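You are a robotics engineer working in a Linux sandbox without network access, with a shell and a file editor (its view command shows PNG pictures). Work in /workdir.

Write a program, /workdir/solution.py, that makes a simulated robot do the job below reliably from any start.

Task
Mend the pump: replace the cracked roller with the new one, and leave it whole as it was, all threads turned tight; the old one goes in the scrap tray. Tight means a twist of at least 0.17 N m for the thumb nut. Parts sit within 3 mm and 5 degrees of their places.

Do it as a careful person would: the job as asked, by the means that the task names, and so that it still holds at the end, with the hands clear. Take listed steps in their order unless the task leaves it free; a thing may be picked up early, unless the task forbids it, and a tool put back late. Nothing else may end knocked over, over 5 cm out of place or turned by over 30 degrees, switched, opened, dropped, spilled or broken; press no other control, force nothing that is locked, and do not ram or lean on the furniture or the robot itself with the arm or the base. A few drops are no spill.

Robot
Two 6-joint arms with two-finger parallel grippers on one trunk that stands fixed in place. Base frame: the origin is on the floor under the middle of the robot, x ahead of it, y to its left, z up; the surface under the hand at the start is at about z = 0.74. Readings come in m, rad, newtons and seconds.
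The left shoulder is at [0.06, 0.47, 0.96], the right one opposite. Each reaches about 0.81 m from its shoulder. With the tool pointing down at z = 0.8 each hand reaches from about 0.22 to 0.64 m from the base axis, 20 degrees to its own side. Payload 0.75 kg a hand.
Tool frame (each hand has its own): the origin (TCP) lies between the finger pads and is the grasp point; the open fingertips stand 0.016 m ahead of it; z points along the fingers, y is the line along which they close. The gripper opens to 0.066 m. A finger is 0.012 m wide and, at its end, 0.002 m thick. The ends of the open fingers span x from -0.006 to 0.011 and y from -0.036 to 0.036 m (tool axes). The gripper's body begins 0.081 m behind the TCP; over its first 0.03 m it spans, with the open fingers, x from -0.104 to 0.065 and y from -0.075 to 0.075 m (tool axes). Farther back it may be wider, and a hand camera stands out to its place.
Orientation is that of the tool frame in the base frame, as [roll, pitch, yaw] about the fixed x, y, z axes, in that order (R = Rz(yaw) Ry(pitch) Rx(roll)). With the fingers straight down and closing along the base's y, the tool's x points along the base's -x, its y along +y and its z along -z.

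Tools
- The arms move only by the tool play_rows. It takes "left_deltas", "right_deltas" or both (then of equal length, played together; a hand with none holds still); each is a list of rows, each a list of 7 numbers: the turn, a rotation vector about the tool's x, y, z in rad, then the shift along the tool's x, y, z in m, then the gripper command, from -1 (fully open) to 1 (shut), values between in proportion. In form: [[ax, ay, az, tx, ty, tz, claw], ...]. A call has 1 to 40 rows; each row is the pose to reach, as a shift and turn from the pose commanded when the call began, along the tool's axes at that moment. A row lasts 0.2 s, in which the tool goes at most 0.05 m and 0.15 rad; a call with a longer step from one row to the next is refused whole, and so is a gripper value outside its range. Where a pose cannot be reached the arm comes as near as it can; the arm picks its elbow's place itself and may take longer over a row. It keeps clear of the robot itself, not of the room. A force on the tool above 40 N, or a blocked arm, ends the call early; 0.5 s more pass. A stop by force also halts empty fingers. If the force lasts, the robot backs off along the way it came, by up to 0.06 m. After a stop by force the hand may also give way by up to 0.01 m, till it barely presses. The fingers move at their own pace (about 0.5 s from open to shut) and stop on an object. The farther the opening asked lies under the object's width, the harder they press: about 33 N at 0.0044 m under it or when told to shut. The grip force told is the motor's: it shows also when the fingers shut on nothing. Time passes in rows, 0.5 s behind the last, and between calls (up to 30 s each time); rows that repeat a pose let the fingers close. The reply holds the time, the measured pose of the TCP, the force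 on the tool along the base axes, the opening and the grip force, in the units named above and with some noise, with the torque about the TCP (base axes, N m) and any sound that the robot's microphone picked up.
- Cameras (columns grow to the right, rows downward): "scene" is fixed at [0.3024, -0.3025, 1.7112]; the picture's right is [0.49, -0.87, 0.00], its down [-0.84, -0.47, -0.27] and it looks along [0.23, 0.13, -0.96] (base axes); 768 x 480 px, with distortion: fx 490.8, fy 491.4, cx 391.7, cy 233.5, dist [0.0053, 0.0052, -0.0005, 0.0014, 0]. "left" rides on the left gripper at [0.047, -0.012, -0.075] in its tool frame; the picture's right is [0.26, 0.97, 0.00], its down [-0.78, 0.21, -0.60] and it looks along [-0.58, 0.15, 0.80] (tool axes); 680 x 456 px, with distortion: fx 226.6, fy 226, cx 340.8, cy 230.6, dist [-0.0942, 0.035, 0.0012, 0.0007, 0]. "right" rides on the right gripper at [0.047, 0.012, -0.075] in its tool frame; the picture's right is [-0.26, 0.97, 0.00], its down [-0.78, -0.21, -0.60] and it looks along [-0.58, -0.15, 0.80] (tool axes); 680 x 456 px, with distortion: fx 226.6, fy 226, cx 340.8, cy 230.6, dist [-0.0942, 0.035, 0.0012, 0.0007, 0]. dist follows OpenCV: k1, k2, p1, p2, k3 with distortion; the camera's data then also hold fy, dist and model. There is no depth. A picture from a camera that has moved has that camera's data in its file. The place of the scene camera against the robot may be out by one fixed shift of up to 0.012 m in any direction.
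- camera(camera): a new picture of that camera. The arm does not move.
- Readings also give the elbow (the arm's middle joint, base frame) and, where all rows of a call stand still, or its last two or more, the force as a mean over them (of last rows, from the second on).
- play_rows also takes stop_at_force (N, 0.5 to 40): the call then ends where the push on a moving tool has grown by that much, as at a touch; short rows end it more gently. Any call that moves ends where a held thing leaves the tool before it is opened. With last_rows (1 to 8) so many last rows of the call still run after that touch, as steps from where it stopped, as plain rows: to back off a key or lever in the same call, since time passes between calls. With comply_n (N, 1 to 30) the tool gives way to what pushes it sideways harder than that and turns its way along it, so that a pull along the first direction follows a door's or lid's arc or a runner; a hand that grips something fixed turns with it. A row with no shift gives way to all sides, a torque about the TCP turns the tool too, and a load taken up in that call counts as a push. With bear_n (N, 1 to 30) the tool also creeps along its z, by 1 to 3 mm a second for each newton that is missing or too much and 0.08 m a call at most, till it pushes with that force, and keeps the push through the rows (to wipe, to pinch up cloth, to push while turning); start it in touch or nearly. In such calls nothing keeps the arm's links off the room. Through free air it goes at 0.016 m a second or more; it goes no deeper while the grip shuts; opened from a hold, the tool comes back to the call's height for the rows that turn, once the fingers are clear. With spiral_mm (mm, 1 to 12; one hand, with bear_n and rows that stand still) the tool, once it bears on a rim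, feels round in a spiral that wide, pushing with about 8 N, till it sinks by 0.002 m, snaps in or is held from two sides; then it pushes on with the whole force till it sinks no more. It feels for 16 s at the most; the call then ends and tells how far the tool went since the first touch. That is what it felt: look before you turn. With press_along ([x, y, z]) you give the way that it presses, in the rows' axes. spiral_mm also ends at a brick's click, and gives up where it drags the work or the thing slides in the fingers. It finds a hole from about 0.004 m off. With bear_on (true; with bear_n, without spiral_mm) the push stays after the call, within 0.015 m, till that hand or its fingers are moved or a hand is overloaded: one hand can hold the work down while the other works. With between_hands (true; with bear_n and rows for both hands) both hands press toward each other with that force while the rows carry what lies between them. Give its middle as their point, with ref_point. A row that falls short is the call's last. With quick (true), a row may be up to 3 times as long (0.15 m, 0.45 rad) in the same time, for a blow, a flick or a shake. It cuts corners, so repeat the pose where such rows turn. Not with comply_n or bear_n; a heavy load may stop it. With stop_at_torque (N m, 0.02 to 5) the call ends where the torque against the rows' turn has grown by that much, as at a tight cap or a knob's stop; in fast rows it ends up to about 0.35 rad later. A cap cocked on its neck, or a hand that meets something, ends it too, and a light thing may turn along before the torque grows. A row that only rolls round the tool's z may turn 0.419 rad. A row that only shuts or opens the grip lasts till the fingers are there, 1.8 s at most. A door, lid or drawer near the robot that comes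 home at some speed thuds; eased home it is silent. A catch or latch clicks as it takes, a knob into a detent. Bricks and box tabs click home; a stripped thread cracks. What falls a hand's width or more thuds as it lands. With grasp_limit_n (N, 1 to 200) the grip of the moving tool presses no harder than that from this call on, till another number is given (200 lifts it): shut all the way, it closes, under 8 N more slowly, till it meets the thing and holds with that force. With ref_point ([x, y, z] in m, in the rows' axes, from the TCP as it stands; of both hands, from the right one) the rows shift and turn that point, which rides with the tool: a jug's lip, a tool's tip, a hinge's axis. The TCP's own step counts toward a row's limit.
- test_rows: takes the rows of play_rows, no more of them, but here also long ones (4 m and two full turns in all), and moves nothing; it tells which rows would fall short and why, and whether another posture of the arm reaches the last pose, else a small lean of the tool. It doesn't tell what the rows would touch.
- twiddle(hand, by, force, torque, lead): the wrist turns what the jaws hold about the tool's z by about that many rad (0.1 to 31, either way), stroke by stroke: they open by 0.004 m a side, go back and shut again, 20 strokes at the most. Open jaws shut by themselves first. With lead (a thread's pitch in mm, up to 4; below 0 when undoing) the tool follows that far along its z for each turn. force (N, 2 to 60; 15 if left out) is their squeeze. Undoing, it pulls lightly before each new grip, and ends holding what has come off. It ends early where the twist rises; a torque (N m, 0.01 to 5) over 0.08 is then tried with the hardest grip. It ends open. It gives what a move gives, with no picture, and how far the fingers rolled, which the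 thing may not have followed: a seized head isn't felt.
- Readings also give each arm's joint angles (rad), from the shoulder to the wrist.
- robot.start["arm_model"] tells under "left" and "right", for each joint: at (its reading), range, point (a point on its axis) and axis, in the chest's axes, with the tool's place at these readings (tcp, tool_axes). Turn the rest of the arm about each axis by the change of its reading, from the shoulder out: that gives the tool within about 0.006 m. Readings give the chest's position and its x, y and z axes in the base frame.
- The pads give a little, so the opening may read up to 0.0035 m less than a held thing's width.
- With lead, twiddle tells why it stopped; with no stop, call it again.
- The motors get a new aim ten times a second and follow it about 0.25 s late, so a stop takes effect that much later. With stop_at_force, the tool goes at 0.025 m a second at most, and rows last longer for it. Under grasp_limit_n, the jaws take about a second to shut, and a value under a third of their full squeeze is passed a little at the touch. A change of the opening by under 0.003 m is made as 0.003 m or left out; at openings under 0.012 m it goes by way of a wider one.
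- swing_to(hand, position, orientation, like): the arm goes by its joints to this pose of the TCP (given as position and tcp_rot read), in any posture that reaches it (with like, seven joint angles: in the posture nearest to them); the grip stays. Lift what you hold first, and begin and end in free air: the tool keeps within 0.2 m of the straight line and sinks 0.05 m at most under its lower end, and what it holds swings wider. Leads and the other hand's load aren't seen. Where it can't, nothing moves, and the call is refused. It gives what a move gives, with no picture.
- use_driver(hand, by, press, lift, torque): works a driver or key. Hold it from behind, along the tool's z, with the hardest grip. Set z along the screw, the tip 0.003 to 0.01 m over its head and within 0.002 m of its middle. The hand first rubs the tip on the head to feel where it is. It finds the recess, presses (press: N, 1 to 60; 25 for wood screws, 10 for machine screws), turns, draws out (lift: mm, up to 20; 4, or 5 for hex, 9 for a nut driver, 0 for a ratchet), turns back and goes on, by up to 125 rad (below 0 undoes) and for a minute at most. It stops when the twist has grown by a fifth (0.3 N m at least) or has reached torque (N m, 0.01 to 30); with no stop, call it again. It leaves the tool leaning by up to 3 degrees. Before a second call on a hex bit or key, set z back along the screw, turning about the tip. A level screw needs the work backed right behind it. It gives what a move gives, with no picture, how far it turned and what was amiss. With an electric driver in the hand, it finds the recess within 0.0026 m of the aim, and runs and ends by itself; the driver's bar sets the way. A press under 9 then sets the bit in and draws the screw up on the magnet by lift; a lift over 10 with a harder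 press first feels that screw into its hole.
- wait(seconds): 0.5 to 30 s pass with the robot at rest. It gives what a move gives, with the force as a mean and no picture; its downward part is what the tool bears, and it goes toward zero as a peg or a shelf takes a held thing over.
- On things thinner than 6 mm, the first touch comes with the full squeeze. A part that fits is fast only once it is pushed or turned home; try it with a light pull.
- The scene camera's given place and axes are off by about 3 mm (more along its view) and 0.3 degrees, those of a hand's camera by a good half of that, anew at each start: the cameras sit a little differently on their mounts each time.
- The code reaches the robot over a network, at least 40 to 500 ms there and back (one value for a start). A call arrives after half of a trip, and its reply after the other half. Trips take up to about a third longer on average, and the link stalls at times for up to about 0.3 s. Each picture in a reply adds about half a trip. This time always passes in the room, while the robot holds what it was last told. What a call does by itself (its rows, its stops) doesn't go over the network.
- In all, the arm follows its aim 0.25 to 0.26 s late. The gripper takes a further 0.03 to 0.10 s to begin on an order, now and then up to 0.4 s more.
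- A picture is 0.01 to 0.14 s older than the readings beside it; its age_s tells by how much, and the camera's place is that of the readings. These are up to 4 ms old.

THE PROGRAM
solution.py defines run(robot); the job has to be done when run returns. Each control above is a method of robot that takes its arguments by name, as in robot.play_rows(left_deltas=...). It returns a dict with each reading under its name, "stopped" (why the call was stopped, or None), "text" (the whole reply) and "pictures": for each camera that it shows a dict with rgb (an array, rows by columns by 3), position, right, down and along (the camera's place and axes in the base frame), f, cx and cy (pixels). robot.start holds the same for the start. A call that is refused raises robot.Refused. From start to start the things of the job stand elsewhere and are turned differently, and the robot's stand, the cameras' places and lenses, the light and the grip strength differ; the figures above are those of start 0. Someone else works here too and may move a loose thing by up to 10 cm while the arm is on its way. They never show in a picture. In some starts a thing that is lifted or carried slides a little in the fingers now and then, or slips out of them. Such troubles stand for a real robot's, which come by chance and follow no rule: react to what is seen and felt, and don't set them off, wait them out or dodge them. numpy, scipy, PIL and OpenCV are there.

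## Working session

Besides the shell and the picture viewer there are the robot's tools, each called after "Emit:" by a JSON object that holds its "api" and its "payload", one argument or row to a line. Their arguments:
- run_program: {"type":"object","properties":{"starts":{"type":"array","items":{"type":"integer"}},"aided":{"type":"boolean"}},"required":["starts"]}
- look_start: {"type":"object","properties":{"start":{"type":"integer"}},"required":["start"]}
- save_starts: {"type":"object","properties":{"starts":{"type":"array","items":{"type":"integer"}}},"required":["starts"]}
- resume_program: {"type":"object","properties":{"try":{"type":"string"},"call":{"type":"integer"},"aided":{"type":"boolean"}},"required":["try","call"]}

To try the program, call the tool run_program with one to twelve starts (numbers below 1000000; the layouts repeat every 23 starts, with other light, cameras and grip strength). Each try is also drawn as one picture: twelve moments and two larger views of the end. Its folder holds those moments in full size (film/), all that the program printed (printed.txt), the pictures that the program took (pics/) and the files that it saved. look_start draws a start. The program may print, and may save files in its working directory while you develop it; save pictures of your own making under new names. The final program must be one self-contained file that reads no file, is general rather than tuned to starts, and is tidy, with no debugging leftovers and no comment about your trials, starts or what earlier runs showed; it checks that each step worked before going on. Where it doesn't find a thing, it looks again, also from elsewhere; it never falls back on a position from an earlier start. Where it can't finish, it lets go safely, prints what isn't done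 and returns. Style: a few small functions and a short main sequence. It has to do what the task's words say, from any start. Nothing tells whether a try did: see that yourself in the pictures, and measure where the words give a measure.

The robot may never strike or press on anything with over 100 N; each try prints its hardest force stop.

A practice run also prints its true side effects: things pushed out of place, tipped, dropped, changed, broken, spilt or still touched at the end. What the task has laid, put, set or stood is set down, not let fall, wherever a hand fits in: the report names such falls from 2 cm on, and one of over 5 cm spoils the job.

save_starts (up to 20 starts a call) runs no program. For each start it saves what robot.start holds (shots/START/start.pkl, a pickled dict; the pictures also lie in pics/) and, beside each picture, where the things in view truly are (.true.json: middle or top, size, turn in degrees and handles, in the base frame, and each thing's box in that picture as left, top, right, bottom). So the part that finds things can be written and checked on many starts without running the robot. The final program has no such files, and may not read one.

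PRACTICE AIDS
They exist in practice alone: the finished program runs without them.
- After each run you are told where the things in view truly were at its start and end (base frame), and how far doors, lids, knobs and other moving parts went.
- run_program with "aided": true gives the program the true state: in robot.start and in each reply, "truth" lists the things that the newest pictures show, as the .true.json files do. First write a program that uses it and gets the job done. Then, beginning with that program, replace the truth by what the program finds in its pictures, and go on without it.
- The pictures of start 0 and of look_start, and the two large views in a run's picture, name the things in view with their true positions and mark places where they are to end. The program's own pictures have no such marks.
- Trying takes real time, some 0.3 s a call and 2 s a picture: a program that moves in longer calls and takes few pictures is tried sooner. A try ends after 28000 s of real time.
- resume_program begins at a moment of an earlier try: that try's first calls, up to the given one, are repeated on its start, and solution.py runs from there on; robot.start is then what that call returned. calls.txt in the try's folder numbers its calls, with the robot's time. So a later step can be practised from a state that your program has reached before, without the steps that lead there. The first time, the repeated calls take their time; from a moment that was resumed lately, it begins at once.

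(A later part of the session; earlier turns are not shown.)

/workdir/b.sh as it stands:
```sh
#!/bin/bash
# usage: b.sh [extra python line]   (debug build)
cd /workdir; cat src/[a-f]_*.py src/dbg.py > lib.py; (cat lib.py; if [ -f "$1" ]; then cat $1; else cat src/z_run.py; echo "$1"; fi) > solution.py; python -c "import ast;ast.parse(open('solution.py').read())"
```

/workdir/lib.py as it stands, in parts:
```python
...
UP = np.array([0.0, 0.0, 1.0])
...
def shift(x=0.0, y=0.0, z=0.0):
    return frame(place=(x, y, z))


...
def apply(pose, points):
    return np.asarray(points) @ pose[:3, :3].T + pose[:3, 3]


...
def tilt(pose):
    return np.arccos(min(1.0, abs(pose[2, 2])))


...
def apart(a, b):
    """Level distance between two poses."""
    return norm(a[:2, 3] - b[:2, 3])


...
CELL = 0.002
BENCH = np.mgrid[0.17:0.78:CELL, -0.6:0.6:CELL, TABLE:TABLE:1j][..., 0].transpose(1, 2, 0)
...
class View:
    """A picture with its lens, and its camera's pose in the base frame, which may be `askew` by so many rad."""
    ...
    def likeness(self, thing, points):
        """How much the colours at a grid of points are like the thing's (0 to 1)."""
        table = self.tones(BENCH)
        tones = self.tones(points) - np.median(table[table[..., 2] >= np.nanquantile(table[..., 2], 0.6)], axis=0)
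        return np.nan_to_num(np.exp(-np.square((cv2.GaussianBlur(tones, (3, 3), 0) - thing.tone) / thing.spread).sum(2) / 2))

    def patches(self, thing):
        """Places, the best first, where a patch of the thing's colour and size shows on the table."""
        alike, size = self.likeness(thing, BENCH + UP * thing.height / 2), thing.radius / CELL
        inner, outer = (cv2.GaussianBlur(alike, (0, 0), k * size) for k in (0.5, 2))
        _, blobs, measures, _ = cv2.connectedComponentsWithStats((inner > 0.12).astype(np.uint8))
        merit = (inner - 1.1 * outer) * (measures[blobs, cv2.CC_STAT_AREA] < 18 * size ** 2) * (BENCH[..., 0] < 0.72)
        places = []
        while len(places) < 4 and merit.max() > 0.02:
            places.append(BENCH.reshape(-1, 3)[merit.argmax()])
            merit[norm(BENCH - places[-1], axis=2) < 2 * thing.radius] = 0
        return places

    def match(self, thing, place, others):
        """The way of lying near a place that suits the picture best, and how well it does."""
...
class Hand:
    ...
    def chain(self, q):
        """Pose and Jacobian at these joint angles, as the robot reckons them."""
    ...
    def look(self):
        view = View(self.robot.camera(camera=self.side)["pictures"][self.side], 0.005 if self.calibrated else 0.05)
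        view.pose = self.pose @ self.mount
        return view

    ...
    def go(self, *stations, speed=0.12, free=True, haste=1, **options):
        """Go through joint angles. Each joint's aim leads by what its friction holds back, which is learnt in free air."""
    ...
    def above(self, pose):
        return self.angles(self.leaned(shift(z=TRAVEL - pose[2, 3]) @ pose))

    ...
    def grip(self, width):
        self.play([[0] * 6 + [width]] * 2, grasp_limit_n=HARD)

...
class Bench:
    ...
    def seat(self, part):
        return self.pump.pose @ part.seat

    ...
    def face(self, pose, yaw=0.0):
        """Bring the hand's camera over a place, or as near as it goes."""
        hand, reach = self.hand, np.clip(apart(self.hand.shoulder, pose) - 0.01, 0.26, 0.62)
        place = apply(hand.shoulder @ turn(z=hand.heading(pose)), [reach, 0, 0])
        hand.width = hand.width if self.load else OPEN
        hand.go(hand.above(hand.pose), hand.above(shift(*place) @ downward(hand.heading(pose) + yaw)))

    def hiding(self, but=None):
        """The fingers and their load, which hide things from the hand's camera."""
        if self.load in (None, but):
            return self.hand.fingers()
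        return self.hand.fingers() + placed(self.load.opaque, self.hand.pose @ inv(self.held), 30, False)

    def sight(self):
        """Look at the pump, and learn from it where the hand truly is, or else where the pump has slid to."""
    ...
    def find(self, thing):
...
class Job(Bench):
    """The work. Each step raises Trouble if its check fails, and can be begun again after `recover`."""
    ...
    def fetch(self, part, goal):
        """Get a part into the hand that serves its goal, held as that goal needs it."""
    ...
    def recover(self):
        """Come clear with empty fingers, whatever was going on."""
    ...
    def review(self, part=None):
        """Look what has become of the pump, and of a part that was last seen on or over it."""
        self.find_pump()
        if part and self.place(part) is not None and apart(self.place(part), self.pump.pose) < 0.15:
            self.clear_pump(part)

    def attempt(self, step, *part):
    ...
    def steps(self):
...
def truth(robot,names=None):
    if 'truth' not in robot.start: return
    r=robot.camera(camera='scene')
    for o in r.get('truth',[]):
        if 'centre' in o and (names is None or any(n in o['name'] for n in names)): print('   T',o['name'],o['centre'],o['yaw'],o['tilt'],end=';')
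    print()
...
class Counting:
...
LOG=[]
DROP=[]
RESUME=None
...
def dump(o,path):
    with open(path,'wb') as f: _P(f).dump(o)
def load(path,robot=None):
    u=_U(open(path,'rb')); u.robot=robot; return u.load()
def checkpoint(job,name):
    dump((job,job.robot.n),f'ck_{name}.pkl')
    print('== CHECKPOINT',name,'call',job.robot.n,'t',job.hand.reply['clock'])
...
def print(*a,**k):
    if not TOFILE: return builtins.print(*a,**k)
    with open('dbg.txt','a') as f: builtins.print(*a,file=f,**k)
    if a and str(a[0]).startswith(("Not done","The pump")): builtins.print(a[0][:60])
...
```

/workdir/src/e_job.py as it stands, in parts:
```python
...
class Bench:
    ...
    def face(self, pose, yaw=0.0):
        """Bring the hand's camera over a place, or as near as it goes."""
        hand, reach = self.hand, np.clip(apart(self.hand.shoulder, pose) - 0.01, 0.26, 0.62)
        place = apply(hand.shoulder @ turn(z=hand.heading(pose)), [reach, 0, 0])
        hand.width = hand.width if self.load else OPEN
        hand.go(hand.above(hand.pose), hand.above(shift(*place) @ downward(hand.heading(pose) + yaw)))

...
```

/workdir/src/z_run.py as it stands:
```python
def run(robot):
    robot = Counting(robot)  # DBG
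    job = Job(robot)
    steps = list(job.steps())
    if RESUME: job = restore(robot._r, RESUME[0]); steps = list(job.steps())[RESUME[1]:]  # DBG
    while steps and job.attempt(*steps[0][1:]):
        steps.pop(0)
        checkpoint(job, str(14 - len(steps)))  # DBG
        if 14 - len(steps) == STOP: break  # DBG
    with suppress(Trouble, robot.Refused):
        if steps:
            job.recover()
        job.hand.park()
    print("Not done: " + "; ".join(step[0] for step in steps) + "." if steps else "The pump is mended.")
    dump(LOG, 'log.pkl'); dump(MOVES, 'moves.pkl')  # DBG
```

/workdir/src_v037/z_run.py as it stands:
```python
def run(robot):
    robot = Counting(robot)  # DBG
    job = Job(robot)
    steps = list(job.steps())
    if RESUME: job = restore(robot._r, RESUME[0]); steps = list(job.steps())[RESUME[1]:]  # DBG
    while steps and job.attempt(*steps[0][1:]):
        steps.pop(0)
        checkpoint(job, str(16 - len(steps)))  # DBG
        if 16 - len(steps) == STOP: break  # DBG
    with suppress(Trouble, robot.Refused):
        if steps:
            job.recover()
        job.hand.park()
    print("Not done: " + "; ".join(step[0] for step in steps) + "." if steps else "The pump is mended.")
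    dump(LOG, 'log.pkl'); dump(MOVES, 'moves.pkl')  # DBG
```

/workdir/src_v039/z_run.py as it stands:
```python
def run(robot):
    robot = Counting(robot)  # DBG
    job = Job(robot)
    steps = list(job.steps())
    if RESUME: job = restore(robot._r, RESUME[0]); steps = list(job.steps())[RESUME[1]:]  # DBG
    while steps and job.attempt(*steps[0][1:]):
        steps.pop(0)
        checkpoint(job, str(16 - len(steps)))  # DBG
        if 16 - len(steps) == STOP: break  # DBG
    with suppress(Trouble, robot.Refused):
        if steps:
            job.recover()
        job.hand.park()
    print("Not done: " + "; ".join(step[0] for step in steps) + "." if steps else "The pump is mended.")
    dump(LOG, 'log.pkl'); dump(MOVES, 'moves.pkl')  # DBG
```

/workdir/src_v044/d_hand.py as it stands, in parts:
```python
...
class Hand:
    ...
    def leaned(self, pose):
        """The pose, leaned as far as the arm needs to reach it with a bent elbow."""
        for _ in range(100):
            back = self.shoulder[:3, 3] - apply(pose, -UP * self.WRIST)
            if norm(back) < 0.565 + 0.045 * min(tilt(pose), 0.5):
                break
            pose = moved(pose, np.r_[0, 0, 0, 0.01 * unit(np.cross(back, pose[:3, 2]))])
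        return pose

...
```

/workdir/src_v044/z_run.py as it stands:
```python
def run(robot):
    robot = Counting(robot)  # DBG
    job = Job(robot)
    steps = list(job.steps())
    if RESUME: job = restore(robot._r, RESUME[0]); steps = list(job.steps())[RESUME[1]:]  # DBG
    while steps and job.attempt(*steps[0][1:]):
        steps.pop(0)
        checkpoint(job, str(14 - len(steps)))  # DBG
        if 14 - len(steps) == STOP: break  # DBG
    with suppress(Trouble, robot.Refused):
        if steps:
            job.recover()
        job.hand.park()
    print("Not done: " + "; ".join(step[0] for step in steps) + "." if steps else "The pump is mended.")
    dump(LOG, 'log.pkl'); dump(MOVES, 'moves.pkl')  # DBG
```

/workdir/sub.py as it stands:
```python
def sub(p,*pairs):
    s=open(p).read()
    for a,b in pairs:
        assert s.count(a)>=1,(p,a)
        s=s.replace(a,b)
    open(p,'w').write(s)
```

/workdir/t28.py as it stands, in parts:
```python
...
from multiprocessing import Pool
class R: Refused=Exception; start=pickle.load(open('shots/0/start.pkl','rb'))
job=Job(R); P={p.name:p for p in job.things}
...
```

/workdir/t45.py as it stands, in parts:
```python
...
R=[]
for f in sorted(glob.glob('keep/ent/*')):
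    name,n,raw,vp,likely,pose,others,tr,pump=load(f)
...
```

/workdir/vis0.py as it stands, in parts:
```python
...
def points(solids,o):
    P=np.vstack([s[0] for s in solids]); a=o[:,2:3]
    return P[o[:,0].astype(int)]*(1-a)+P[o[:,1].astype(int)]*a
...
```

```bash
cd /workdir && python - <<'E'
from sub import sub
sub('src/c_vision.py',("""        _, blobs, measures, _ = cv2.connectedComponentsWithStats((inner > 0.12).astype(np.uint8))
        merit = (inner - 1.1 * outer) * (measures[blobs, cv2.CC_STAT_AREA] < 18 * size ** 2) * (BENCH[..., 0] < 0.72)
        places = []
""","""        small, places = False, []
        for level in (0.12, 0.5):
            _, blobs, measures, _ = cv2.connectedComponentsWithStats((inner > level).astype(np.uint8))
            small |= measures[blobs, cv2.CC_STAT_AREA] < 18 * size ** 2
        merit = (inner - 1.1 * outer) * small * (BENCH[..., 0] < 0.72)
"""))
E
./b.sh ""; cat > t53.py <<'E'
# what do the new candidates bring?
from lib import *
import glob,sys,pickle,lib
class R: Refused=Exception; start=pickle.load(open('shots/0/start.pkl','rb'))
job=Job(R)
def oldp(self,thing):
    alike, size = self.likeness(thing, BENCH + UP * thing.height / 2), thing.radius / CELL
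    inner, outer = (cv2.GaussianBlur(alike, (0, 0), k * size) for k in (0.5, 2))
    _, blobs, measures, _ = cv2.connectedComponentsWithStats((inner > 0.12).astype(np.uint8))
    merit = (inner - 1.1 * outer) * (measures[blobs, cv2.CC_STAT_AREA] < 18 * size ** 2) * (BENCH[..., 0] < 0.72)
    places = []
    while len(places) < 4 and merit.max() > 0.02:
        places.append(BENCH.reshape(-1, 3)[merit.argmax()])
        merit[norm(BENCH - places[-1], axis=2) < 2 * thing.radius] = 0
    return places
V=[]
for f in sorted(glob.glob('keep/ent/*')):
    e=load(f)
    if e[0].startswith('find') and not ('2304' in f and int(f[-7:-4])>24): V.append((f[9:-4],e[2],e[3],e[6],e[8]))
print(len(V))
n=0
for f,raw,vp,others,pump in V[int(sys.argv[1])::2]:
    v=View(raw); v.pose=vp
    for th in (job.new,job.old,job.nuts[0],job.bridge,job.cover,job.tray,job.board):
        a,b=oldp(v,th),v.patches(th)
        ok=lambda p: v.f*th.radius>7*norm(p-vp[:3,3])
        lost=[p for p in a if not any(norm(p-x)<.004 for x in b) and ok(p)]
        won=[p for p in b if not any(norm(p-x)<.004 for x in a) and ok(p)]
        for tag,L in (('lost',lost),('won',won)):
            for p in L:
                n+=1
                pose,q=v.match(th,p,others)
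                if q>.45: print(f,th.name,tag,p.round(3),round(q,2),round(apart(pose,vp),2),flush=True)
print('candidates changed',n)
E
(python t53.py 0 > v/a.txt & python t53.py 1 > v/b.txt; wait); cat v/a.txt v/b.txt
```

```text
109
039_start303_003 thumb nut lost [0.718 0.08  0.74 ] 0.5 0.26
039_start309_006 thumb nut won [0.7   0.034 0.74 ] 0.54 0.31
039_start309_008 new roller won [0.718 0.248 0.74 ] 0.57 0.21
039_start309_008 new roller won [0.718 0.27  0.74 ] 0.61 0.21
039_start312_003 thumb nut lost [0.718 0.116 0.74 ] 0.58 0.29
039_start312_003 thumb nut lost [0.712 0.062 0.74 ] 0.57 0.29
044_start2303_080 new roller lost [0.322 0.414 0.74 ] 0.69 0.01
044_start2304_007 new roller won [0.666 0.036 0.74 ] 0.82 0.2
044_start2304_007 new roller won [0.688 0.036 0.74 ] 0.79 0.2
044_start2304_009 thumb nut won [ 0.578 -0.102  0.74 ] 0.53 0.15
044_start2304_013 new roller won [0.666 0.036 0.74 ] 0.8 0.21
044_start2304_013 new roller won [0.688 0.034 0.74 ] 0.8 0.21
044_start2304_015 thumb nut won [0.326 0.598 0.74 ] 0.45 0.21
044_start2304_015 thumb nut won [0.41  0.598 0.74 ] 0.48 0.22
044_start2304_015 thumb nut won [0.352 0.598 0.74 ] 0.59 0.21
044_start2304_023 new roller won [0.668 0.038 0.74 ] 0.75 0.21
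044_start2308_001 thumb nut won [ 0.4   -0.398  0.74 ] 0.57 0.3
044_start2308_001 thumb nut won [ 0.25 -0.33  0.74] 0.57 0.33
044_start2309_061 new roller lost [ 0.544 -0.468  0.74 ] 0.57 0.12
044_start2319_003 thumb nut won [ 0.66  -0.056  0.74 ] 0.58 0.88
044_start2319_003 thumb nut won [0.684 0.03  0.74 ] 0.62 0.81
044_start2319_003 thumb nut won [ 0.674 -0.08   0.74 ] 0.5 0.89
044_start2319_003 thumb nut won [0.236 0.204 0.74 ] 0.53 0.56
044_start2319_005 new roller won [0.678 0.062 0.74 ] 0.57 0.22
044_start2319_050 new roller won [ 0.382 -0.398  0.74 ] 0.6 0.14
044_start2319_050 new roller won [ 0.468 -0.408  0.74 ] 0.59 0.18
044_start2319_050 new roller won [ 0.434 -0.402  0.74 ] 0.46 0.15
044_start2319_082 thumb nut won [0.296 0.04  0.74 ] 1.0 0.06
candidates changed 111
109
031_start0_002 thumb nut lost [ 0.714 -0.036  0.74 ] 0.5 0.3
031_start1_001 new roller won [0.688 0.112 0.74 ] 0.46 0.64
031_start1_001 thumb nut won [ 0.386 -0.138  0.74 ] 0.67 0.81
031_start1_001 thumb nut won [0.484 0.264 0.74 ] 0.59 0.42
031_start1_001 thumb nut won [0.418 0.26  0.74 ] 0.53 0.43
031_start1_001 thumb nut won [0.44  0.246 0.74 ] 0.53 0.43
039_start303_014 thumb nut won [ 0.582 -0.06   0.74 ] 0.58 0.23
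039_start309_005 new roller won [ 0.664 -0.094  0.74 ] 0.56 0.18
039_start309_005 new roller won [ 0.664 -0.066  0.74 ] 0.52 0.22
039_start309_005 new roller won [ 0.664 -0.044  0.74 ] 0.62 0.22
044_start2304_006 new roller won [0.666 0.038 0.74 ] 0.73 0.21
044_start2304_024 new roller won [0.666 0.036 0.74 ] 0.82 0.2
044_start2304_024 new roller won [0.688 0.036 0.74 ] 0.82 0.2
044_start2308_002 thumb nut won [ 0.25  -0.332  0.74 ] 0.64 0.33
044_start2308_002 thumb nut won [ 0.4   -0.398  0.74 ] 0.57 0.3
044_start2319_002 new roller lost [0.576 0.228 0.74 ] 0.88 0.61
044_start2319_002 thumb nut won [ 0.66  -0.054  0.74 ] 0.58 0.88
044_start2319_002 thumb nut won [0.684 0.032 0.74 ] 0.69 0.81
044_start2319_002 thumb nut won [0.238 0.202 0.74 ] 0.59 0.56
044_start2319_002 thumb nut won [ 0.674 -0.08   0.74 ] 0.5 0.89
044_start2319_010 thumb nut won [0.532 0.01  0.74 ] 0.67 0.27
044_start2319_075 thumb nut won [0.296 0.04  0.74 ] 1.0 0.06
candidates changed 114
```

```bash
cd /workdir && python - <<'E'
from sub import sub
sub('src/c_vision.py',("""        small, places = False, []
        for level in (0.12, 0.5):
""","""        small, places = 0, []
        for level, weight in ((0.12, 1), (0.5, 0.06)):  # a patch that all but joins a larger one counts for less
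"""),("small |= measures[blobs, cv2.CC_STAT_AREA] < 18 * size ** 2","small = np.maximum(small, weight * (measures[blobs, cv2.CC_STAT_AREA] < 18 * size ** 2))"))
E
./b.sh ""; (python t53.py 0 > v/a.txt & python t53.py 1 > v/b.txt; wait); cat v/a.txt v/b.txt
```

```text
109
039_start309_006 thumb nut won [0.7   0.034 0.74 ] 0.54 0.31
039_start309_008 new roller won [0.718 0.248 0.74 ] 0.57 0.21
044_start2304_009 thumb nut won [ 0.578 -0.102  0.74 ] 0.53 0.15
044_start2304_013 new roller won [0.666 0.036 0.74 ] 0.8 0.21
044_start2304_015 thumb nut won [0.326 0.598 0.74 ] 0.45 0.21
044_start2304_015 thumb nut won [0.41  0.598 0.74 ] 0.48 0.22
044_start2304_023 new roller won [0.668 0.038 0.74 ] 0.75 0.21
044_start2319_003 thumb nut won [ 0.66  -0.056  0.74 ] 0.58 0.88
044_start2319_003 thumb nut won [0.684 0.03  0.74 ] 0.62 0.81
044_start2319_003 thumb nut won [ 0.674 -0.08   0.74 ] 0.5 0.89
044_start2319_003 thumb nut won [0.236 0.204 0.74 ] 0.53 0.56
044_start2319_082 thumb nut won [0.296 0.04  0.74 ] 1.0 0.06
candidates changed 33
109
031_start1_001 thumb nut won [ 0.386 -0.138  0.74 ] 0.67 0.81
031_start1_001 thumb nut won [0.484 0.264 0.74 ] 0.59 0.42
031_start1_001 thumb nut won [0.418 0.26  0.74 ] 0.53 0.43
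031_start1_001 thumb nut won [0.44  0.246 0.74 ] 0.53 0.43
039_start303_014 thumb nut won [ 0.582 -0.06   0.74 ] 0.58 0.23
039_start309_005 new roller won [ 0.664 -0.094  0.74 ] 0.56 0.18
039_start309_005 new roller won [ 0.664 -0.066  0.74 ] 0.52 0.22
039_start309_005 new roller won [ 0.664 -0.044  0.74 ] 0.62 0.22
044_start2304_006 new roller won [0.666 0.038 0.74 ] 0.73 0.21
044_start2319_002 thumb nut won [ 0.66  -0.054  0.74 ] 0.58 0.88
044_start2319_002 thumb nut won [0.684 0.032 0.74 ] 0.69 0.81
044_start2319_002 thumb nut won [0.238 0.202 0.74 ] 0.59 0.56
044_start2319_002 thumb nut won [ 0.674 -0.08   0.74 ] 0.5 0.89
044_start2319_010 thumb nut won [0.532 0.01  0.74 ] 0.67 0.27
044_start2319_075 thumb nut won [0.296 0.04  0.74 ] 1.0 0.06
candidates changed 44
```

```bash
cd /workdir && python - <<'E'
from sub import sub
sub('src/e_job.py',("hand, reach = self.hand, np.clip(apart(self.hand.shoulder, pose) - 0.01, 0.26, 0.62)","hand, reach = self.hand, np.interp(apart(self.hand.shoulder, pose), [0.27, 0.62, 0.78], [0.26, 0.61, 0.67])"))
sub('src/d_hand.py',("min(tilt(pose), 0.5)","min(tilt(pose), 0.7)"))
E
./b.sh "RESUME=('/workdir/runs/044_start2304/ck_1.pkl',1);STOP=2"; sed -n 14,34p runs/044_start2304/calls.txt | cut -c1-140
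```

```text
14 23.3 s swing_to
15 23.6 s camera
16 25.2 s swing_to
17 32.8 s play_rows
18 33.1 s camera
19 38.1 s play_rows
20 38.4 s camera
21 41.3 s play_rows
22 41.6 s camera
23 47.3 s play_rows
24 47.6 s camera
25 48.2 s camera
26 49.6 s play_rows
27 52.4 s play_rows
28 55.2 s play_rows
29 56.2 s swing_to
30 58.8 s swing_to
31 64.3 s play_rows
32 64.6 s camera
33 66.9 s swing_to
34 74.1 s play_rows
```

Emit:
{"api": "resume_program", "payload": {
  "try": "044_start2304",
  "call": 15,
  "aided": true
}}

```text
start 2304: the program crashed; ended at 24 s after 0 calls; force stops 0; side effects: none; picture: runs/045_start2304/film.png
truly, at the start (base frame, m): dosing pump housing middle [0.455, -0.143, 0.801], turned -126.0 degrees; pump roller middle [0.47, -0.132, 0.82], turned -126.0 degrees; new roller middle [0.636, 0.119, 0.751], turned -94.0 degrees; roller bridge middle [0.46, -0.146, 0.84], turned -126.0 degrees; pump cover middle [0.46, -0.146, 0.841], turned -126.0 degrees; thumb nut middle [0.496, -0.097, 0.86], turned -126.0 degrees; thumb nut middle [0.425, -0.196, 0.86], turned -126.0 degrees; cracked roller middle [0.45, -0.16, 0.82], turned -126.0 degrees; scrap tray top [0.629, -0.381, 0.744], turned -110.0 degrees; doser spares board middle [0.568, 0.155, 0.75], turned -93.0 degrees
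truly, at the end (base frame, m): dosing pump housing middle [0.455, -0.143, 0.801], turned -126.0 degrees; pump roller middle [0.47, -0.132, 0.82], turned -126.0 degrees; new roller middle [0.636, 0.119, 0.751], turned -94.0 degrees; roller bridge middle [0.46, -0.146, 0.84], turned -126.0 degrees; pump cover middle [0.46, -0.146, 0.841], turned -126.0 degrees; thumb nut middle [0.496, -0.097, 0.86], turned -126.0 degrees; thumb nut middle [0.425, -0.196, 0.86], turned -126.0 degrees; cracked roller middle [0.45, -0.16, 0.82], turned -126.0 degrees; scrap tray top [0.629, -0.381, 0.744], turned -110.0 degrees; scrap tray middle [0.629, -0.381, 0.752], turned -110.0 degrees
Traceback (most recent call last):
  File "solution.py", line 1310, in run
    job = Job(robot)
  File "solution.py", line 657, in __init__
    self.hands = [Hand(robot, "left"), Hand(robot, "right")]
                  ~~~~^^^^^^^^^^^^^^^
  File "solution.py", line 412, in __init__
    self.mount = inv(self.aim) @ View(robot.start["pictures"][side]).pose
                                      ~~~~~~~~~~~~~~~~~~~~~~~^^^^^^
KeyError: 'left'
```

```bash
cd /workdir && python - <<'E'
from sub import sub
sub('src/z_run.py',("    job = Job(robot)\n","    if RESUME: robot.start = pickle.load(open('/workdir/shots/0/start.pkl', 'rb'))  # DBG\n    job = Job(robot)\n"))
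E
./b.sh "RESUME=('/workdir/runs/044_start2304/ck_1.pkl',1);STOP=2"
```

```text
(no output)
```

Emit:
{"api": "resume_program", "payload": {
  "try": "044_start2304",
  "call": 15,
  "aided": true
}}

```text
start 2304: the program ran to its end; ended at 282 s after 120 calls; force stops 0; side effects: none; picture: runs/046_start2304/film.png
truly, at the start (base frame, m): dosing pump housing middle [0.455, -0.143, 0.801], turned -126.0 degrees; pump roller middle [0.47, -0.132, 0.82], turned -126.0 degrees; new roller middle [0.636, 0.119, 0.751], turned -94.0 degrees; roller bridge middle [0.46, -0.146, 0.84], turned -126.0 degrees; pump cover middle [0.46, -0.146, 0.841], turned -126.0 degrees; thumb nut middle [0.496, -0.097, 0.86], turned -126.0 degrees; thumb nut middle [0.425, -0.196, 0.86], turned -126.0 degrees; cracked roller middle [0.45, -0.16, 0.82], turned -126.0 degrees; scrap tray top [0.629, -0.381, 0.744], turned -110.0 degrees; doser spares board middle [0.568, 0.155, 0.75], turned -93.0 degrees
truly, at the end (base frame, m): dosing pump housing middle [0.455, -0.143, 0.801], turned -126.0 degrees; pump roller middle [0.47, -0.132, 0.82], turned -126.0 degrees; new roller middle [0.669, 0.024, 0.751], turned -76.0 degrees; roller bridge middle [0.46, -0.146, 0.84], turned -126.0 degrees; pump cover middle [0.46, -0.146, 0.841], turned -126.0 degrees; thumb nut middle [0.496, -0.097, 0.86], turned -126.0 degrees; thumb nut middle [0.425, -0.196, 0.86], turned -126.0 degrees; cracked roller middle [0.45, -0.16, 0.82], turned -126.0 degrees; scrap tray top [0.629, -0.381, 0.744], turned -110.0 degrees; scrap tray middle [0.629, -0.381, 0.752], turned -110.0 degrees
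Not done: lay the new roller ready; take off the thumb nut;
```

```bash
cd /workdir && grep -v "^   T " runs/046_start2304/dbg.txt | sed -E 's/ +/ /g; s/\[ /[/g' | cut -c1-190 | head -60
```

```text
 [0.23 0.43 0.79 0.97] sight [5.9 8.1 1. ][-0.5 0.5 2. ] 0.97 chi 1
 find new roller 1 0.9 [625.8 128.7 750.6][71.2 66.1 66.1]
 find new roller 1 0.85 [626.2 129.7 750.4][71.3 66.1 66.1]
 measure new roller [0.2 0.3 0.2][0. -0. 0.1] 0.07
Trouble: the new roller is not where it should be.
trouble t 46.5 p [638. 127.1 774.4] op 0.0359 F [-2.4 0.5 -0.1] M [-0.05 -0.23 0.01] gf 0.1 []
 [0.96 0.96] sight [0.2 0.5 0.2][0. -0.1 -0. ] 0.96 chi 0
 find new roller 1 0.7 [660. 30. 750.6][61.8 79.9 79.9]
 find new roller 1 0.88 [661.3 30.8 750.2][61.3 80.4 80.4]
 find new roller 1 0.68 [661.5 30.8 750.1][61.9 79.7 79.7]
 find new roller 1 0.79 [660.8 30.7 751.3][61.5 80.3 80.3]
 measure new roller [0.7 3.3 0.6][-0.5 -1.8 -0.1] 0.85
 miss [-9.3 9. -80.4][1.9 1.1 -0.3]
 miss [-6.8 4.6 -49.3][0.2 0.8 -0.2]
 miss [-7.1 4.6 -45.8][0.4 1.3 -0.1]
 miss [-9.8 7. -52.4][1.2 2.3 -0.3]
 miss [-7.1 6.3 -48.9][0.1 1.6 0.2]
 miss [-8.2 6. -50.5][0.3 1.6 -0.1]
 miss [-8.1 4.9 -48.4][-0.1 1.8 0. ]
 miss [-9.1 6.9 -53. ][0.7 1.9 0.1]
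 miss [-6. 5.8 -46.9][0.2 0.8 0.2]
 miss [-6.6 4.6 -44.9][0.4 1.1 -0.4]
Trouble: something is in the fingers' way.
trouble t 106.3 p [681.3 33.5 804.5] op 0.04 F [-12.8 10.3 0.2] M [-0.21 -0.22 -0.01] gf 0.0 []
 [0.96 0.96] sight [-0.4 -0.3 0.2][-0. 0. -0.] 0.96 chi 0
 find new roller 1 0.82 [661.4 30.6 750.4][62. 79.6 79.6]
 find new roller 1 0.79 [661. 31. 750.9][61.4 80.3 80.4]
 measure new roller [0.3 2.9 0.7][0. -0. -0.3] 0.79
 miss [-10.4 10. -85.6][2.4 3.1 -0.7]
 miss [-4.4 3. -46. ][-0.6 2. 0. ]
 miss [-10. 6.1 -51.4][1. 3.8 -0.4]
 miss [-6.7 5.6 -48.7][0.1 2.9 0.3]
 miss [-8.1 6. -50. ][0.7 3.3 -0.1]
 miss [-7.2 4. -47.2][0.3 3.1 -0.4]
 miss [-8.9 6.4 -52.2][1. 4. -0.1]
 miss [-9.5 7.2 -55.8][0.7 4. 0.1]
 miss [-6.1 4. -47.1][0.1 2.5 -0.2]
 miss [-10.2 7.3 -57.4][1.2 3.9 -0.3]
Trouble: something is in the fingers' way.
trouble t 162.1 p [679.5 34.8 803.5] op 0.04 F [13.5 -10.4 -2.4] M [0.24 0.26 0. ] gf 0.0 []
 [0.95 0.95] sight [-0.2 -0.1 -0.2][-0. -0. 0.] 0.95 chi 0
 find new roller 1 0.82 [660.6 30.9 751.1][61.2 80.6 80.6]
 find new roller 1 0.88 [660.9 31. 750.9][62. 79.6 79.6]
 measure new roller [0.2 3.7 0.2][1.4 -1. 0.3] 0.88
 miss [-9.4 9.3 -83.9][4. 2.2 0.4]
 miss [-9.2 6.1 -48.7][3.4 1.8 -0.2]
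 miss [-5.5 5. -43.1][2.7 0.9 0.3]
 miss [-8.3 6.8 -48.6][3.6 2. 0.1]
 miss [-9. 6.4 -50.3][3.6 1.9 -0.2]
 miss [-6.2 5.5 -44.9][2.9 1.3 -0.1]
 miss [-11.5 7.4 -56.6][3.5 2.7 -0.3]
 miss [-5.9 4.4 -45.7][2. 0.9 0. ]
 miss [-9.3 7.3 -52.8][3.1 2.4 0.1]
 miss [-7.8 5.5 -49.8][2.4 1.6 -0.1]
Trouble: something is in the fingers' way.
trouble t 216.4 p [680.7 33.2 807.7] op 0.04 F [-12.1 10. 0. ] M [-0.23 -0.23 0.01] gf 0.2 []
 [0.95 0.95] sight [1.3 0.8 -0. ][0.2 -0.3 -0. ] 0.95 chi 5
 find new roller 1 0.76 [661.4 30.3 750.5][60.9 81. 81. ]
 find new roller 1 0.91 [661.5 31. 750.4][61.7 80. 80. ]
 measure new roller [0.1 3.2 0.9][0. -0.2 0.4] 0.8
```

View /workdir/runs/046_start2304/film.png

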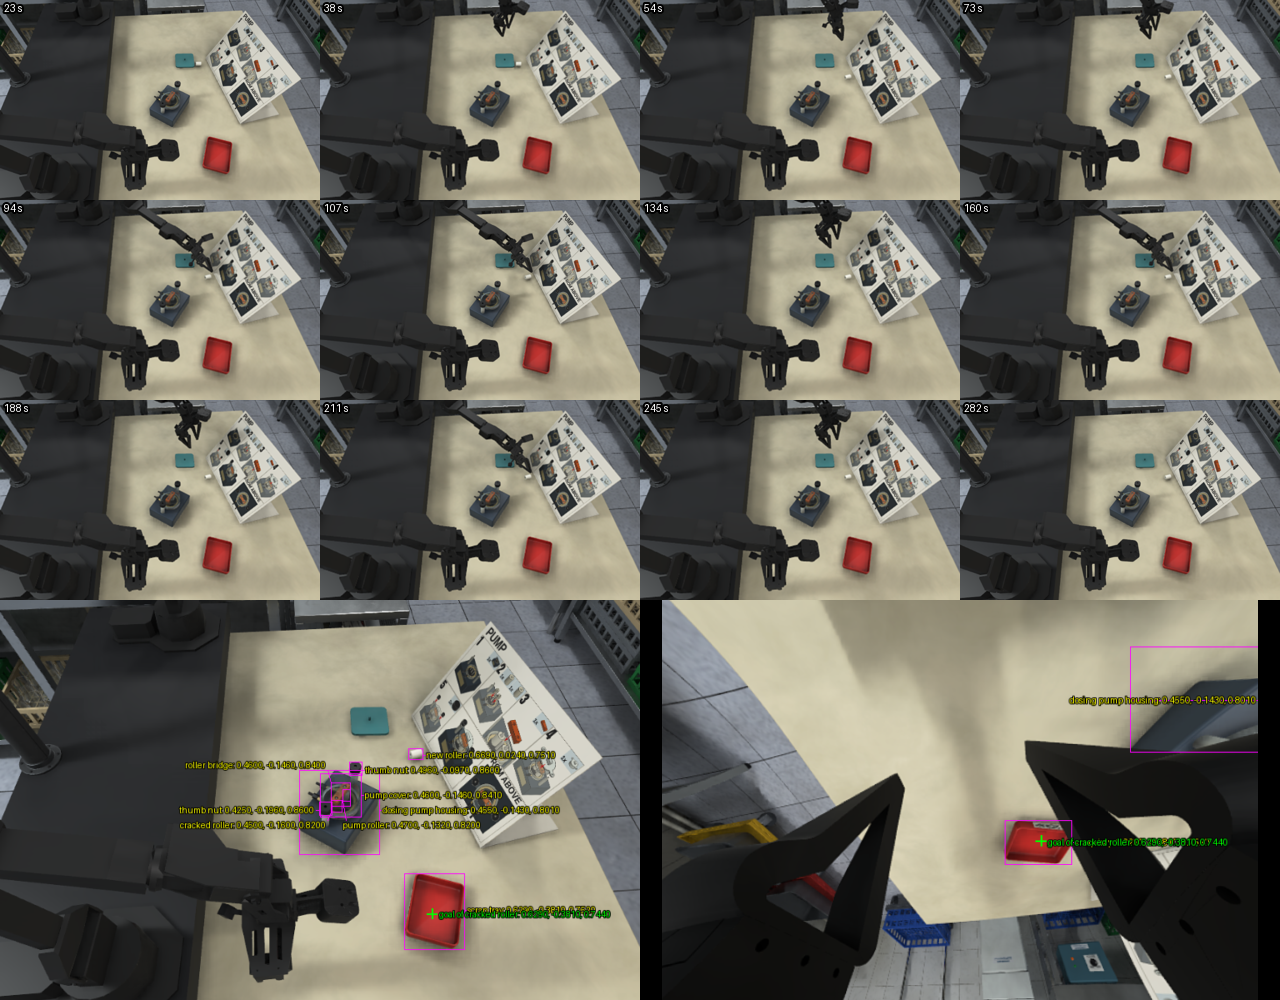

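```bash
cd /workdir && python - <<'E'
from lib import *
M=load('runs/046_start2304/moves.pkl')
for m in M[9:19]: print(m[0],'want',m[1].round(3),'lead',m[3].round(3)[:3],'got',m[4].round(3))
job,n=load('runs/044_start2304/ck_1.pkl'); h=job.hands[0]; print(h.limits.T, h.points)
print(norm(h.points[2]-h.points[1]),norm(h.points[4]-h.points[2]))
for e in np.arange(0,1,.1):
    q=np.array([0,1.2,e,0,.3,0]); p=h.chain(q)[0]; print(round(e,1),norm(apply(p,-UP*.213)-h.points[1]).round(4),end='; ')
E
```

```text
left want [ 0.638  0.831  0.736 -0.001  1.107 -0.033] lead [-0.002 -0.029 -0.007] got [ 0.641  0.83   0.737  0.     1.11  -0.03 ]
left want [ 0.638  0.832  0.736 -0.001  1.107 -0.033] lead [-0.002 -0.029 -0.01 ] got [ 0.638  0.831  0.737 -0.003  1.111 -0.033]
left want [0.633 1.158 0.651 0.002 0.381 0.857] lead [-0.002 -0.029 -0.004] got [0.631 1.158 0.641 0.005 0.389 0.857]
left want [ 0.631  1.202  0.641 -0.02   0.36   0.859] lead [-0.    -0.029  0.005] got [ 0.631  1.196  0.66  -0.023  0.356  0.867]
left want [ 0.631  1.202  0.66  -0.021  0.333  0.861] lead [ 0.    -0.028 -0.013] got [ 0.631  1.2    0.668 -0.026  0.332  0.866]
left want [ 0.631  1.202  0.668 -0.02   0.321  0.861] lead [ 0.    -0.027 -0.022] got [ 0.632  1.201  0.658 -0.04   0.321  0.883]
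left want [ 0.632  1.202  0.658 -0.037  0.336  0.871] lead [-0.001 -0.027 -0.011] got [ 0.633  1.2    0.658 -0.03   0.342  0.862]
left want [ 0.633  1.202  0.658 -0.044  0.336  0.876] lead [-0.002 -0.027 -0.012] got [ 0.633  1.201  0.654 -0.038  0.344  0.874]
left want [ 0.633  1.202  0.654 -0.038  0.342  0.872] lead [-0.002 -0.027 -0.007] got [ 0.632  1.201  0.66  -0.045  0.339  0.874]
left want [ 0.632  1.202  0.66  -0.035  0.333  0.87 ] lead [-0.001 -0.027 -0.013] got [ 0.632  1.2    0.651 -0.024  0.339  0.86 ]
[[-3.0543 -1.8151  0.0349 -3.0543 -1.8326 -3.0543]
 [ 3.0543  1.2217  3.1067  3.0543  2.1991  3.0543]] [[0.0599 0.47   0.9119]
 [0.0599 0.47   0.9599]
 [0.1751 0.3087 1.1928]
 [0.2913 0.146  1.1943]
 [0.3495 0.0646 1.195 ]
 [0.3486 0.0659 1.0902]]
0.305828612134313 0.3000083498837991
0.0 0.6027; 0.1 0.6049; 0.2 0.6056; 0.3 0.6048; 0.4 0.6025; 0.5 0.5987; 0.6 0.5934; 0.7 0.5865; 0.8 0.5783; 0.9 0.5685; 
```

```bash
cd /workdir && python - <<'E'
from sub import sub
sub('src/d_hand.py',("min(tilt(pose), 0.7)","min(tilt(pose), 0.5)"),("something is in the fingers' way","the fingers do not get to their place"))
E
grep -l "left the tool" runs/*/dbg.txt runs/*/printed.txt; grep -h -B4 -A8 "Trouble: stopped in row 6" runs/0[2-4]*/dbg.txt | grep -v "^   T " | sed -E 's/ +/ /g' | cut -c1-150; cat e23.py; ls keep/f2309
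```

```text
runs/037_start239/dbg.txt
runs/040_start322/dbg.txt
runs/044_start2303/dbg.txt
runs/013_start4/printed.txt
runs/015_start4/printed.txt
runs/022_start4/printed.txt
runs/032_start0/printed.txt
runs/037_start239/printed.txt
runs/043_start2309/printed.txt
 miss [ -1.9 0. -23.7][-0.8 1.1 0.1]
 miss [0.4 0.3 2.1][ 0.4 -0.6 0. ]
gripped t 358.5 p [469.3 -79. 854. ] op 0.0112 F [2. 1.3 0.1] M [-0.25 0.26 0.01] gf 33.0 []
 measure cover [-0.3 -0. 0. ][-0.1 -0.1 0.2] 0.41
Trouble: stopped in row 6 (right hand): the held thing left the tool; the commanded pose is now the measured one.
trouble t 362.9 p [467.9 -84.5 929.9] op 0.0 F [-18.1 -17.2 -5.8] M [ 0.19 -0.2 -0.04] gf 22.6 ['stopped in row 6 (right hand): the held thing left th
 find pump 2 0.87 [468. -79.2 742.8][ 0. -0. 117.5]
PUMP [468. -79.2 740. ][ 0. 0. -62.5]
 sight [-1.6 -0.5 0.1][-0.1 0.1 0.3] 0.96 chi 5
 miss [ 4.2 -0.3 -25.5][-0.9 0.8 -0.4]
 miss [ 0.9 -0.8 -11.8][-0.1 1.2 0.4]
 miss [ 0.4 -1. -11.6][0.2 1. 0.3]
--
 find pump 2 0.89 [468.1 -79.3 743. ][ 0. -0. 117.5]
PUMP [468.1 -79.3 740. ][ 0. 0. -62.5]
 sight [-0.4 -0.3 0.3][ 0. -0. 0.1] 0.99 chi 0
 miss [ 2.6 2.7 -10.6][ 0.2 -0.2 -0.1]
Trouble: stopped in row 6 (right hand): the force on the tool passed its limit at 40 N (the readings are from after the stop); the commanded pose is n
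trouble t 412.0 p [466. -81.6 866.6] op 0.023 F [7.3 6.8 9.6] M [ 0.15 -0.39 -0.05] gf 0.1 ['stops so far: 2, the hardest at 40 N', 'stopped in row 6 
 find pump 2 0.9 [468.1 -79.3 743. ][ 0. -0. 117.5]
PUMP [468.1 -79.3 740. ][ 0. 0. -62.5]
 sight [ 0.1 0.3 -0.1][ 0. -0.1 0. ] 0.98 chi 0
 miss [ 1.9 -0.4 -11.8][-0. 0.1 -0.1]
Trouble: stopped in row 6 (right hand): the force on the tool passed its limit at 40 N (the readings are from after the stop); the commanded pose is n
trouble t 431.3 p [466.9 -78.2 867.6] op 0.0238 F [3. 3.1 7.9] M [ 0.14 -0.36 0.01] gf 0.0 ['stops so far: 3, the hardest at 40 N', 'stopped in row 6 
Not done: take off the cover; take off the bridge; tell which roller is cracked; put it in the scrap tray; mount the new roller; mount the bridge; mou
--
 miss [0.1 0.5 1.6][-0.7 0.3 -0.1]
gripped t 840.9 p [314.1 -91.6 780.9] op 0.0114 F [1.6 3.1 0.1] M [0.27 0.26 0.02] gf 33.1 []
 risen 0.0296 t 843.5 p [314. -92.8 810.5] op 0.0112 F [-3.7 -5.3 -3.4] M [ 0.32 -0.15 -0.05] gf 32.8 []
 measure cover [0.7 0.4 0.1][ 0.1 -0.5 -0.2] 0.97
Trouble: stopped in row 6 (right hand): the held thing left the tool; the commanded pose is now the measured one.
trouble t 847.2 p [317.7 -90.7 895. ] op 0.0 F [ 0. -1.6 -0.3] M [ 0.16 -0.02 -0.01] gf 26.3 ['stopped in row 6 (right hand): the held thing left the 
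 sight [ 0.1 0.1 -0.4][-0.1 -0. -0. ] 0.94 chi 0
 find cover 4 0.96 [ 302.3 -122.9 738.9][-0. 0. 66.6]
 measure cover [-0.5 0.3 1.8][-0.4 0.3 -0.1] 0.88
 miss [ 0. -1.7 -25.3][-1.3 0.7 -0. ]
 miss [1.6 1.4 1.8][0.3 0.1 0.3]
 miss [0.5 1.6 1.7][ 0.4 0.4 -0. ]
--
 find cover 4 0.88 [ 693.2 -279.9 737.6][ 0. -0. 153.2]
== CHECKPOINT 5 call 342 t 799.6
 sight [ 0.5 -1. 0.4][-0. 0. 0.7] 0.96 chi 6
 miss [ -1.1 0.3 -40.3][-1.4 1.7 -0.6]
Trouble: stopped in row 6 (right hand): the force on the tool passed its limit at 40 N (the readings are from after the stop); the commanded pose is n
trouble t 811.9 p [477.9 -81. 879.4] op 0.0293 F [-4.9 -3.9 2.3] M [ 0.25 -0.16 0.07] gf 0.0 ['stops so far: 1, the hardest at 40 N', 'stopped in row 
 sight [-0.2 -0.5 -0. ][-0. 0.3 0.2] 0.93 chi 1
 sight [ 0.8 0.2 -0.2][0.2 0. 0.1] 0.94 chi 1
 sight [-0.3 0.1 0.6][-0. -0.2 -0.1] 0.95 chi 1
 sight [-0.5 -0.2 -0.2][-0.3 -0. 0. ] 0.94 chi 0
 on pump bridge 0.95 [-0.7 0.4 94.7][-1.3 -0.7 -0.1]
 sight [ 0.1 0.4 -0.1][ 0. -0. 0.1] 0.96 chi 0
 miss [ 0.2 -1.7 -41.8][-1.6 1.4 -0.5]
Trouble: stopped in row 6 (right hand): the force on the tool passed its limit at 40 N (the readings are from after the stop); the commanded pose is n
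trouble t 843.6 p [476.5 -79.1 880.9] op 0.0287 F [-4.8 -5.3 1.6] M [ 0.22 -0.14 0.07] gf 0.0 ['stops so far: 2, the hardest at 40 N', 'stopped in row
 sight [ 0.5 -0. 0.2][ 0.2 0.2 -0. ] 0.93 chi 0
 sight [ 0.1 -0.3 -0.2][0.2 0.1 0.1] 0.94 chi 0
 sight [-0.2 -0.2 -0.3][-0. -0.2 -0.1] 0.97 chi 0
 sight [-0.3 0.7 -0.2][-0.2 -0.2 -0. ] 0.94 chi 0
 on pump bridge 0.93 [-0.5 0.1 94.1][-3.1 -1.6 -0.2]
 sight [-0.2 -0.2 0.1][ 0. -0.1 0.1] 0.96 chi 0
 miss [ 0.4 -1.1 -41.4][-1.6 1.6 -0.9]
Trouble: stopped in row 6 (right hand): the force on the tool passed its limit at 40 N (the readings are from after the stop); the commanded pose is n
trouble t 876.0 p [476.5 -79.5 880.5] op 0.0293 F [0.4 0.1 5.1] M [ 0.24 -0.08 0.04] gf 0.0 ['stops so far: 3, the hardest at 40 N', 'stopped in row 6
 sight [ 0.5 -0.2 0.1][0.2 0.2 0. ] 0.93 chi 0
 sight [-0.2 -0.7 -2.1][-0.1 0.2 -0. ] 0.93 chi 12
 sight [-0.3 0.5 1. ][ 0.1 -0.3 -0. ] 0.94 chi 3
 sight [-0.1 0.3 0.4][-0.1 -0.2 -0. ] 0.93 chi 0
 on pump bridge 0.97 [-0.7 0.3 95.2][-1.2 -1. -0.1]
 sight [-0.1 -0.4 0.3][-0. 0.1 0.1] 0.95 chi 0
 miss [ -0.5 -0.3 -40.8][-1.6 1.5 -0.5]
Trouble: stopped in row 6 (right hand): the force on the tool passed its limit at 40 N (the readings are from after the stop); the commanded pose is n
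trouble t 909.6 p [477.3 -80.3 879.9] op 0.0287 F [-4.8 -4.5 2.7] M [ 0.23 -0.13 0.07] gf 0.1 ['stops so far: 4, the hardest at 40 N', 'stopped in row
 sight [ 0.4 0.1 -0.1][ 0.1 0.2 -0.1] 0.93 chi 0
 sight [ 0.5 -0. 0.2][ 0.1 -0. 0. ] 0.93 chi 0
 sight [-0.6 -0.1 -0.2][-0.1 -0.2 -0.1] 0.94 chi 0
 sight [-0.4 0.6 -0.1][-0.1 -0.1 -0. ] 0.94 chi 0
 on pump bridge 0.95 [-0.3 0.1 94. ][-3.1 -1.3 -0.2]
 sight [ 0. -0.2 -0. ][-0.1 0. 0. ] 0.96 chi 0
def run(robot):
    rng=np.random.default_rng(int(robot.start['pictures']['scene']['rgb'].sum()))
    robot = Counting(robot)
    job = Job(robot)
    steps = list(job.steps())
    while steps:
        step=steps[0]; DROP.clear()
        if len(step)>2 and rng.random()<.6:
            off=step[1].__name__ in('take_off','scrap')
            DROP[:]=job,step[2],(rng.uniform(.03,.085) if off else rng.uniform(0,.08)) if step[2] is job.cover else rng.uniform(.05,.12) if off else rng.uniform(0.1,.55)
        if not job.attempt(*step[1:]): break
        steps.pop(0)
        checkpoint(job, str(14 - len(steps)))
    with suppress(Trouble, robot.Refused):
        if steps:
            job.recover()
        job.hand.park()
    print("Not done: " + steps[0][0] + str(len(steps)) if steps else "The pump is mended.")
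    dump(LOG, 'log.pkl'); dump(MOVES, 'moves.pkl')
00_0s.png
01_30s.png
02_70s.png
03_123s.png
04_178s.png
05_254s.png
06_317s.png
07_424s.png
08_592s.png
09_726s.png
10_833s.png
11_940s.png
```

```bash
cd /workdir && python - <<'E'
from lib import *
e=load('keep/ent/044_start2303_090.pkl')
for o in e[7]:
    if 'cover' in o['name']: print(o)
E
ls keep/p2309 | grep png | sed -n '40,75p' | tr '\n' ' '; cat pm.py; python -c "
import cv2
a=cv2.imread('/workdir/keep/f2309/11_940s.png'); print(a.shape)"
```

```text
{'name': 'pump cover', 'centre': [0.486, 0.065, 0.841], 'size': [0.144, 0.086, 0.052], 'yaw': -75.0, 'tilt': 0, 'foot_top_z': [0.815, 0.867]}
140_right.png 143_right.png 148_right.png 152_right.png 155_right.png 159_right.png 162_right.png 166_right.png 171_right.png 175_right.png 178_right.png 182_right.png 190_right.png 192_right.png 205_right.png 212_right.png 215_right.png 225_right.png 228_scene.png 230_right.png 233_left.png 236_left.png 238_left.png 241_right.png 243_right.png 246_right.png 249_left.png 251_left.png 254_right.png 258_left.png 260_left.png 262_left.png 264_left.png 266_left.png 269_left.png 272_right.png import cv2,numpy as np,sys,glob
run,pics,cols=sys.argv[1],sys.argv[2],int(sys.argv[3])
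calls=[int(l.split()[0]) for l in open(f'runs/{run}/calls.txt') if 'camera' in l]
files=[f for f in sorted(glob.glob(pics+'/*.png')) if '/000_' not in f]; M=dict(zip(calls,files)); print(len(calls),len(files))
ims=[]
for n in map(int,sys.argv[4:]):
    im=cv2.resize(cv2.imread(M[n]),(680,456)); im=(255*(im/255.)**.7).astype(np.uint8); cv2.putText(im,str(n),(5,20),0,.7,(0,0,255),2); ims.append(im); print(n,M[n])
while len(ims)%cols: ims.append(ims[0]*0)
cv2.imwrite('v/n.png',np.vstack([np.hstack(ims[i:i+cols]) for i in range(0,len(ims),cols)]))
(400, 640, 3)
```

```bash
cd /workdir && cat > e24.py <<'E'
def drop_cover(job,rng):
    c=job.cover
    job.fetch(c,job.seat(c)); h=job.hand
    a,r=rng.uniform(0,6.28),rng.uniform(.005,.075)
    h.go(h.above(h.pose),h.above(shift(r*np.cos(a),r*np.sin(a))@job.seat(c)@job.held))
    h.grip(.03); print('! DROP',round(r,3))
    h.grip(0)
def run(robot):
    rng=np.random.default_rng(int(robot.start['pictures']['scene']['rgb'].sum()))
    robot = Counting(robot)
    job = Job(robot); S=[]
    for step in list(job.steps())[:4]:
        if step[1].__name__!='lay_ready': job.attempt(*step[1:])
    LOG.clear()
    for k in range(4):
        try:
            drop_cover(job,rng)
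            checkpoint(job,f'drop{k}')
            job.recover()
            for yaw in (0,1.2,-1.2):
                job.face(job.pump.pose,yaw)
                try: v=job.sight()
                except Trouble as t: print('Trouble',t); v=job.hand.look()
                S.append((k,v.raw,v.pose,job.hiding(),job.pump.pose,robot.last.get('truth')))
            truth(robot,['cover'])
            T=[o for s in S[-3:] for o in s[5] if 'cover' in o['name']]
            if not T or T[-1]['tilt']>12: break
            job.review(job.cover); job.find(job.cover)
        except Trouble as t:
            print('Trouble',t); break
    dump(S,'survey.pkl')
E
./b.sh e24.py
```

```text
(no output)
```

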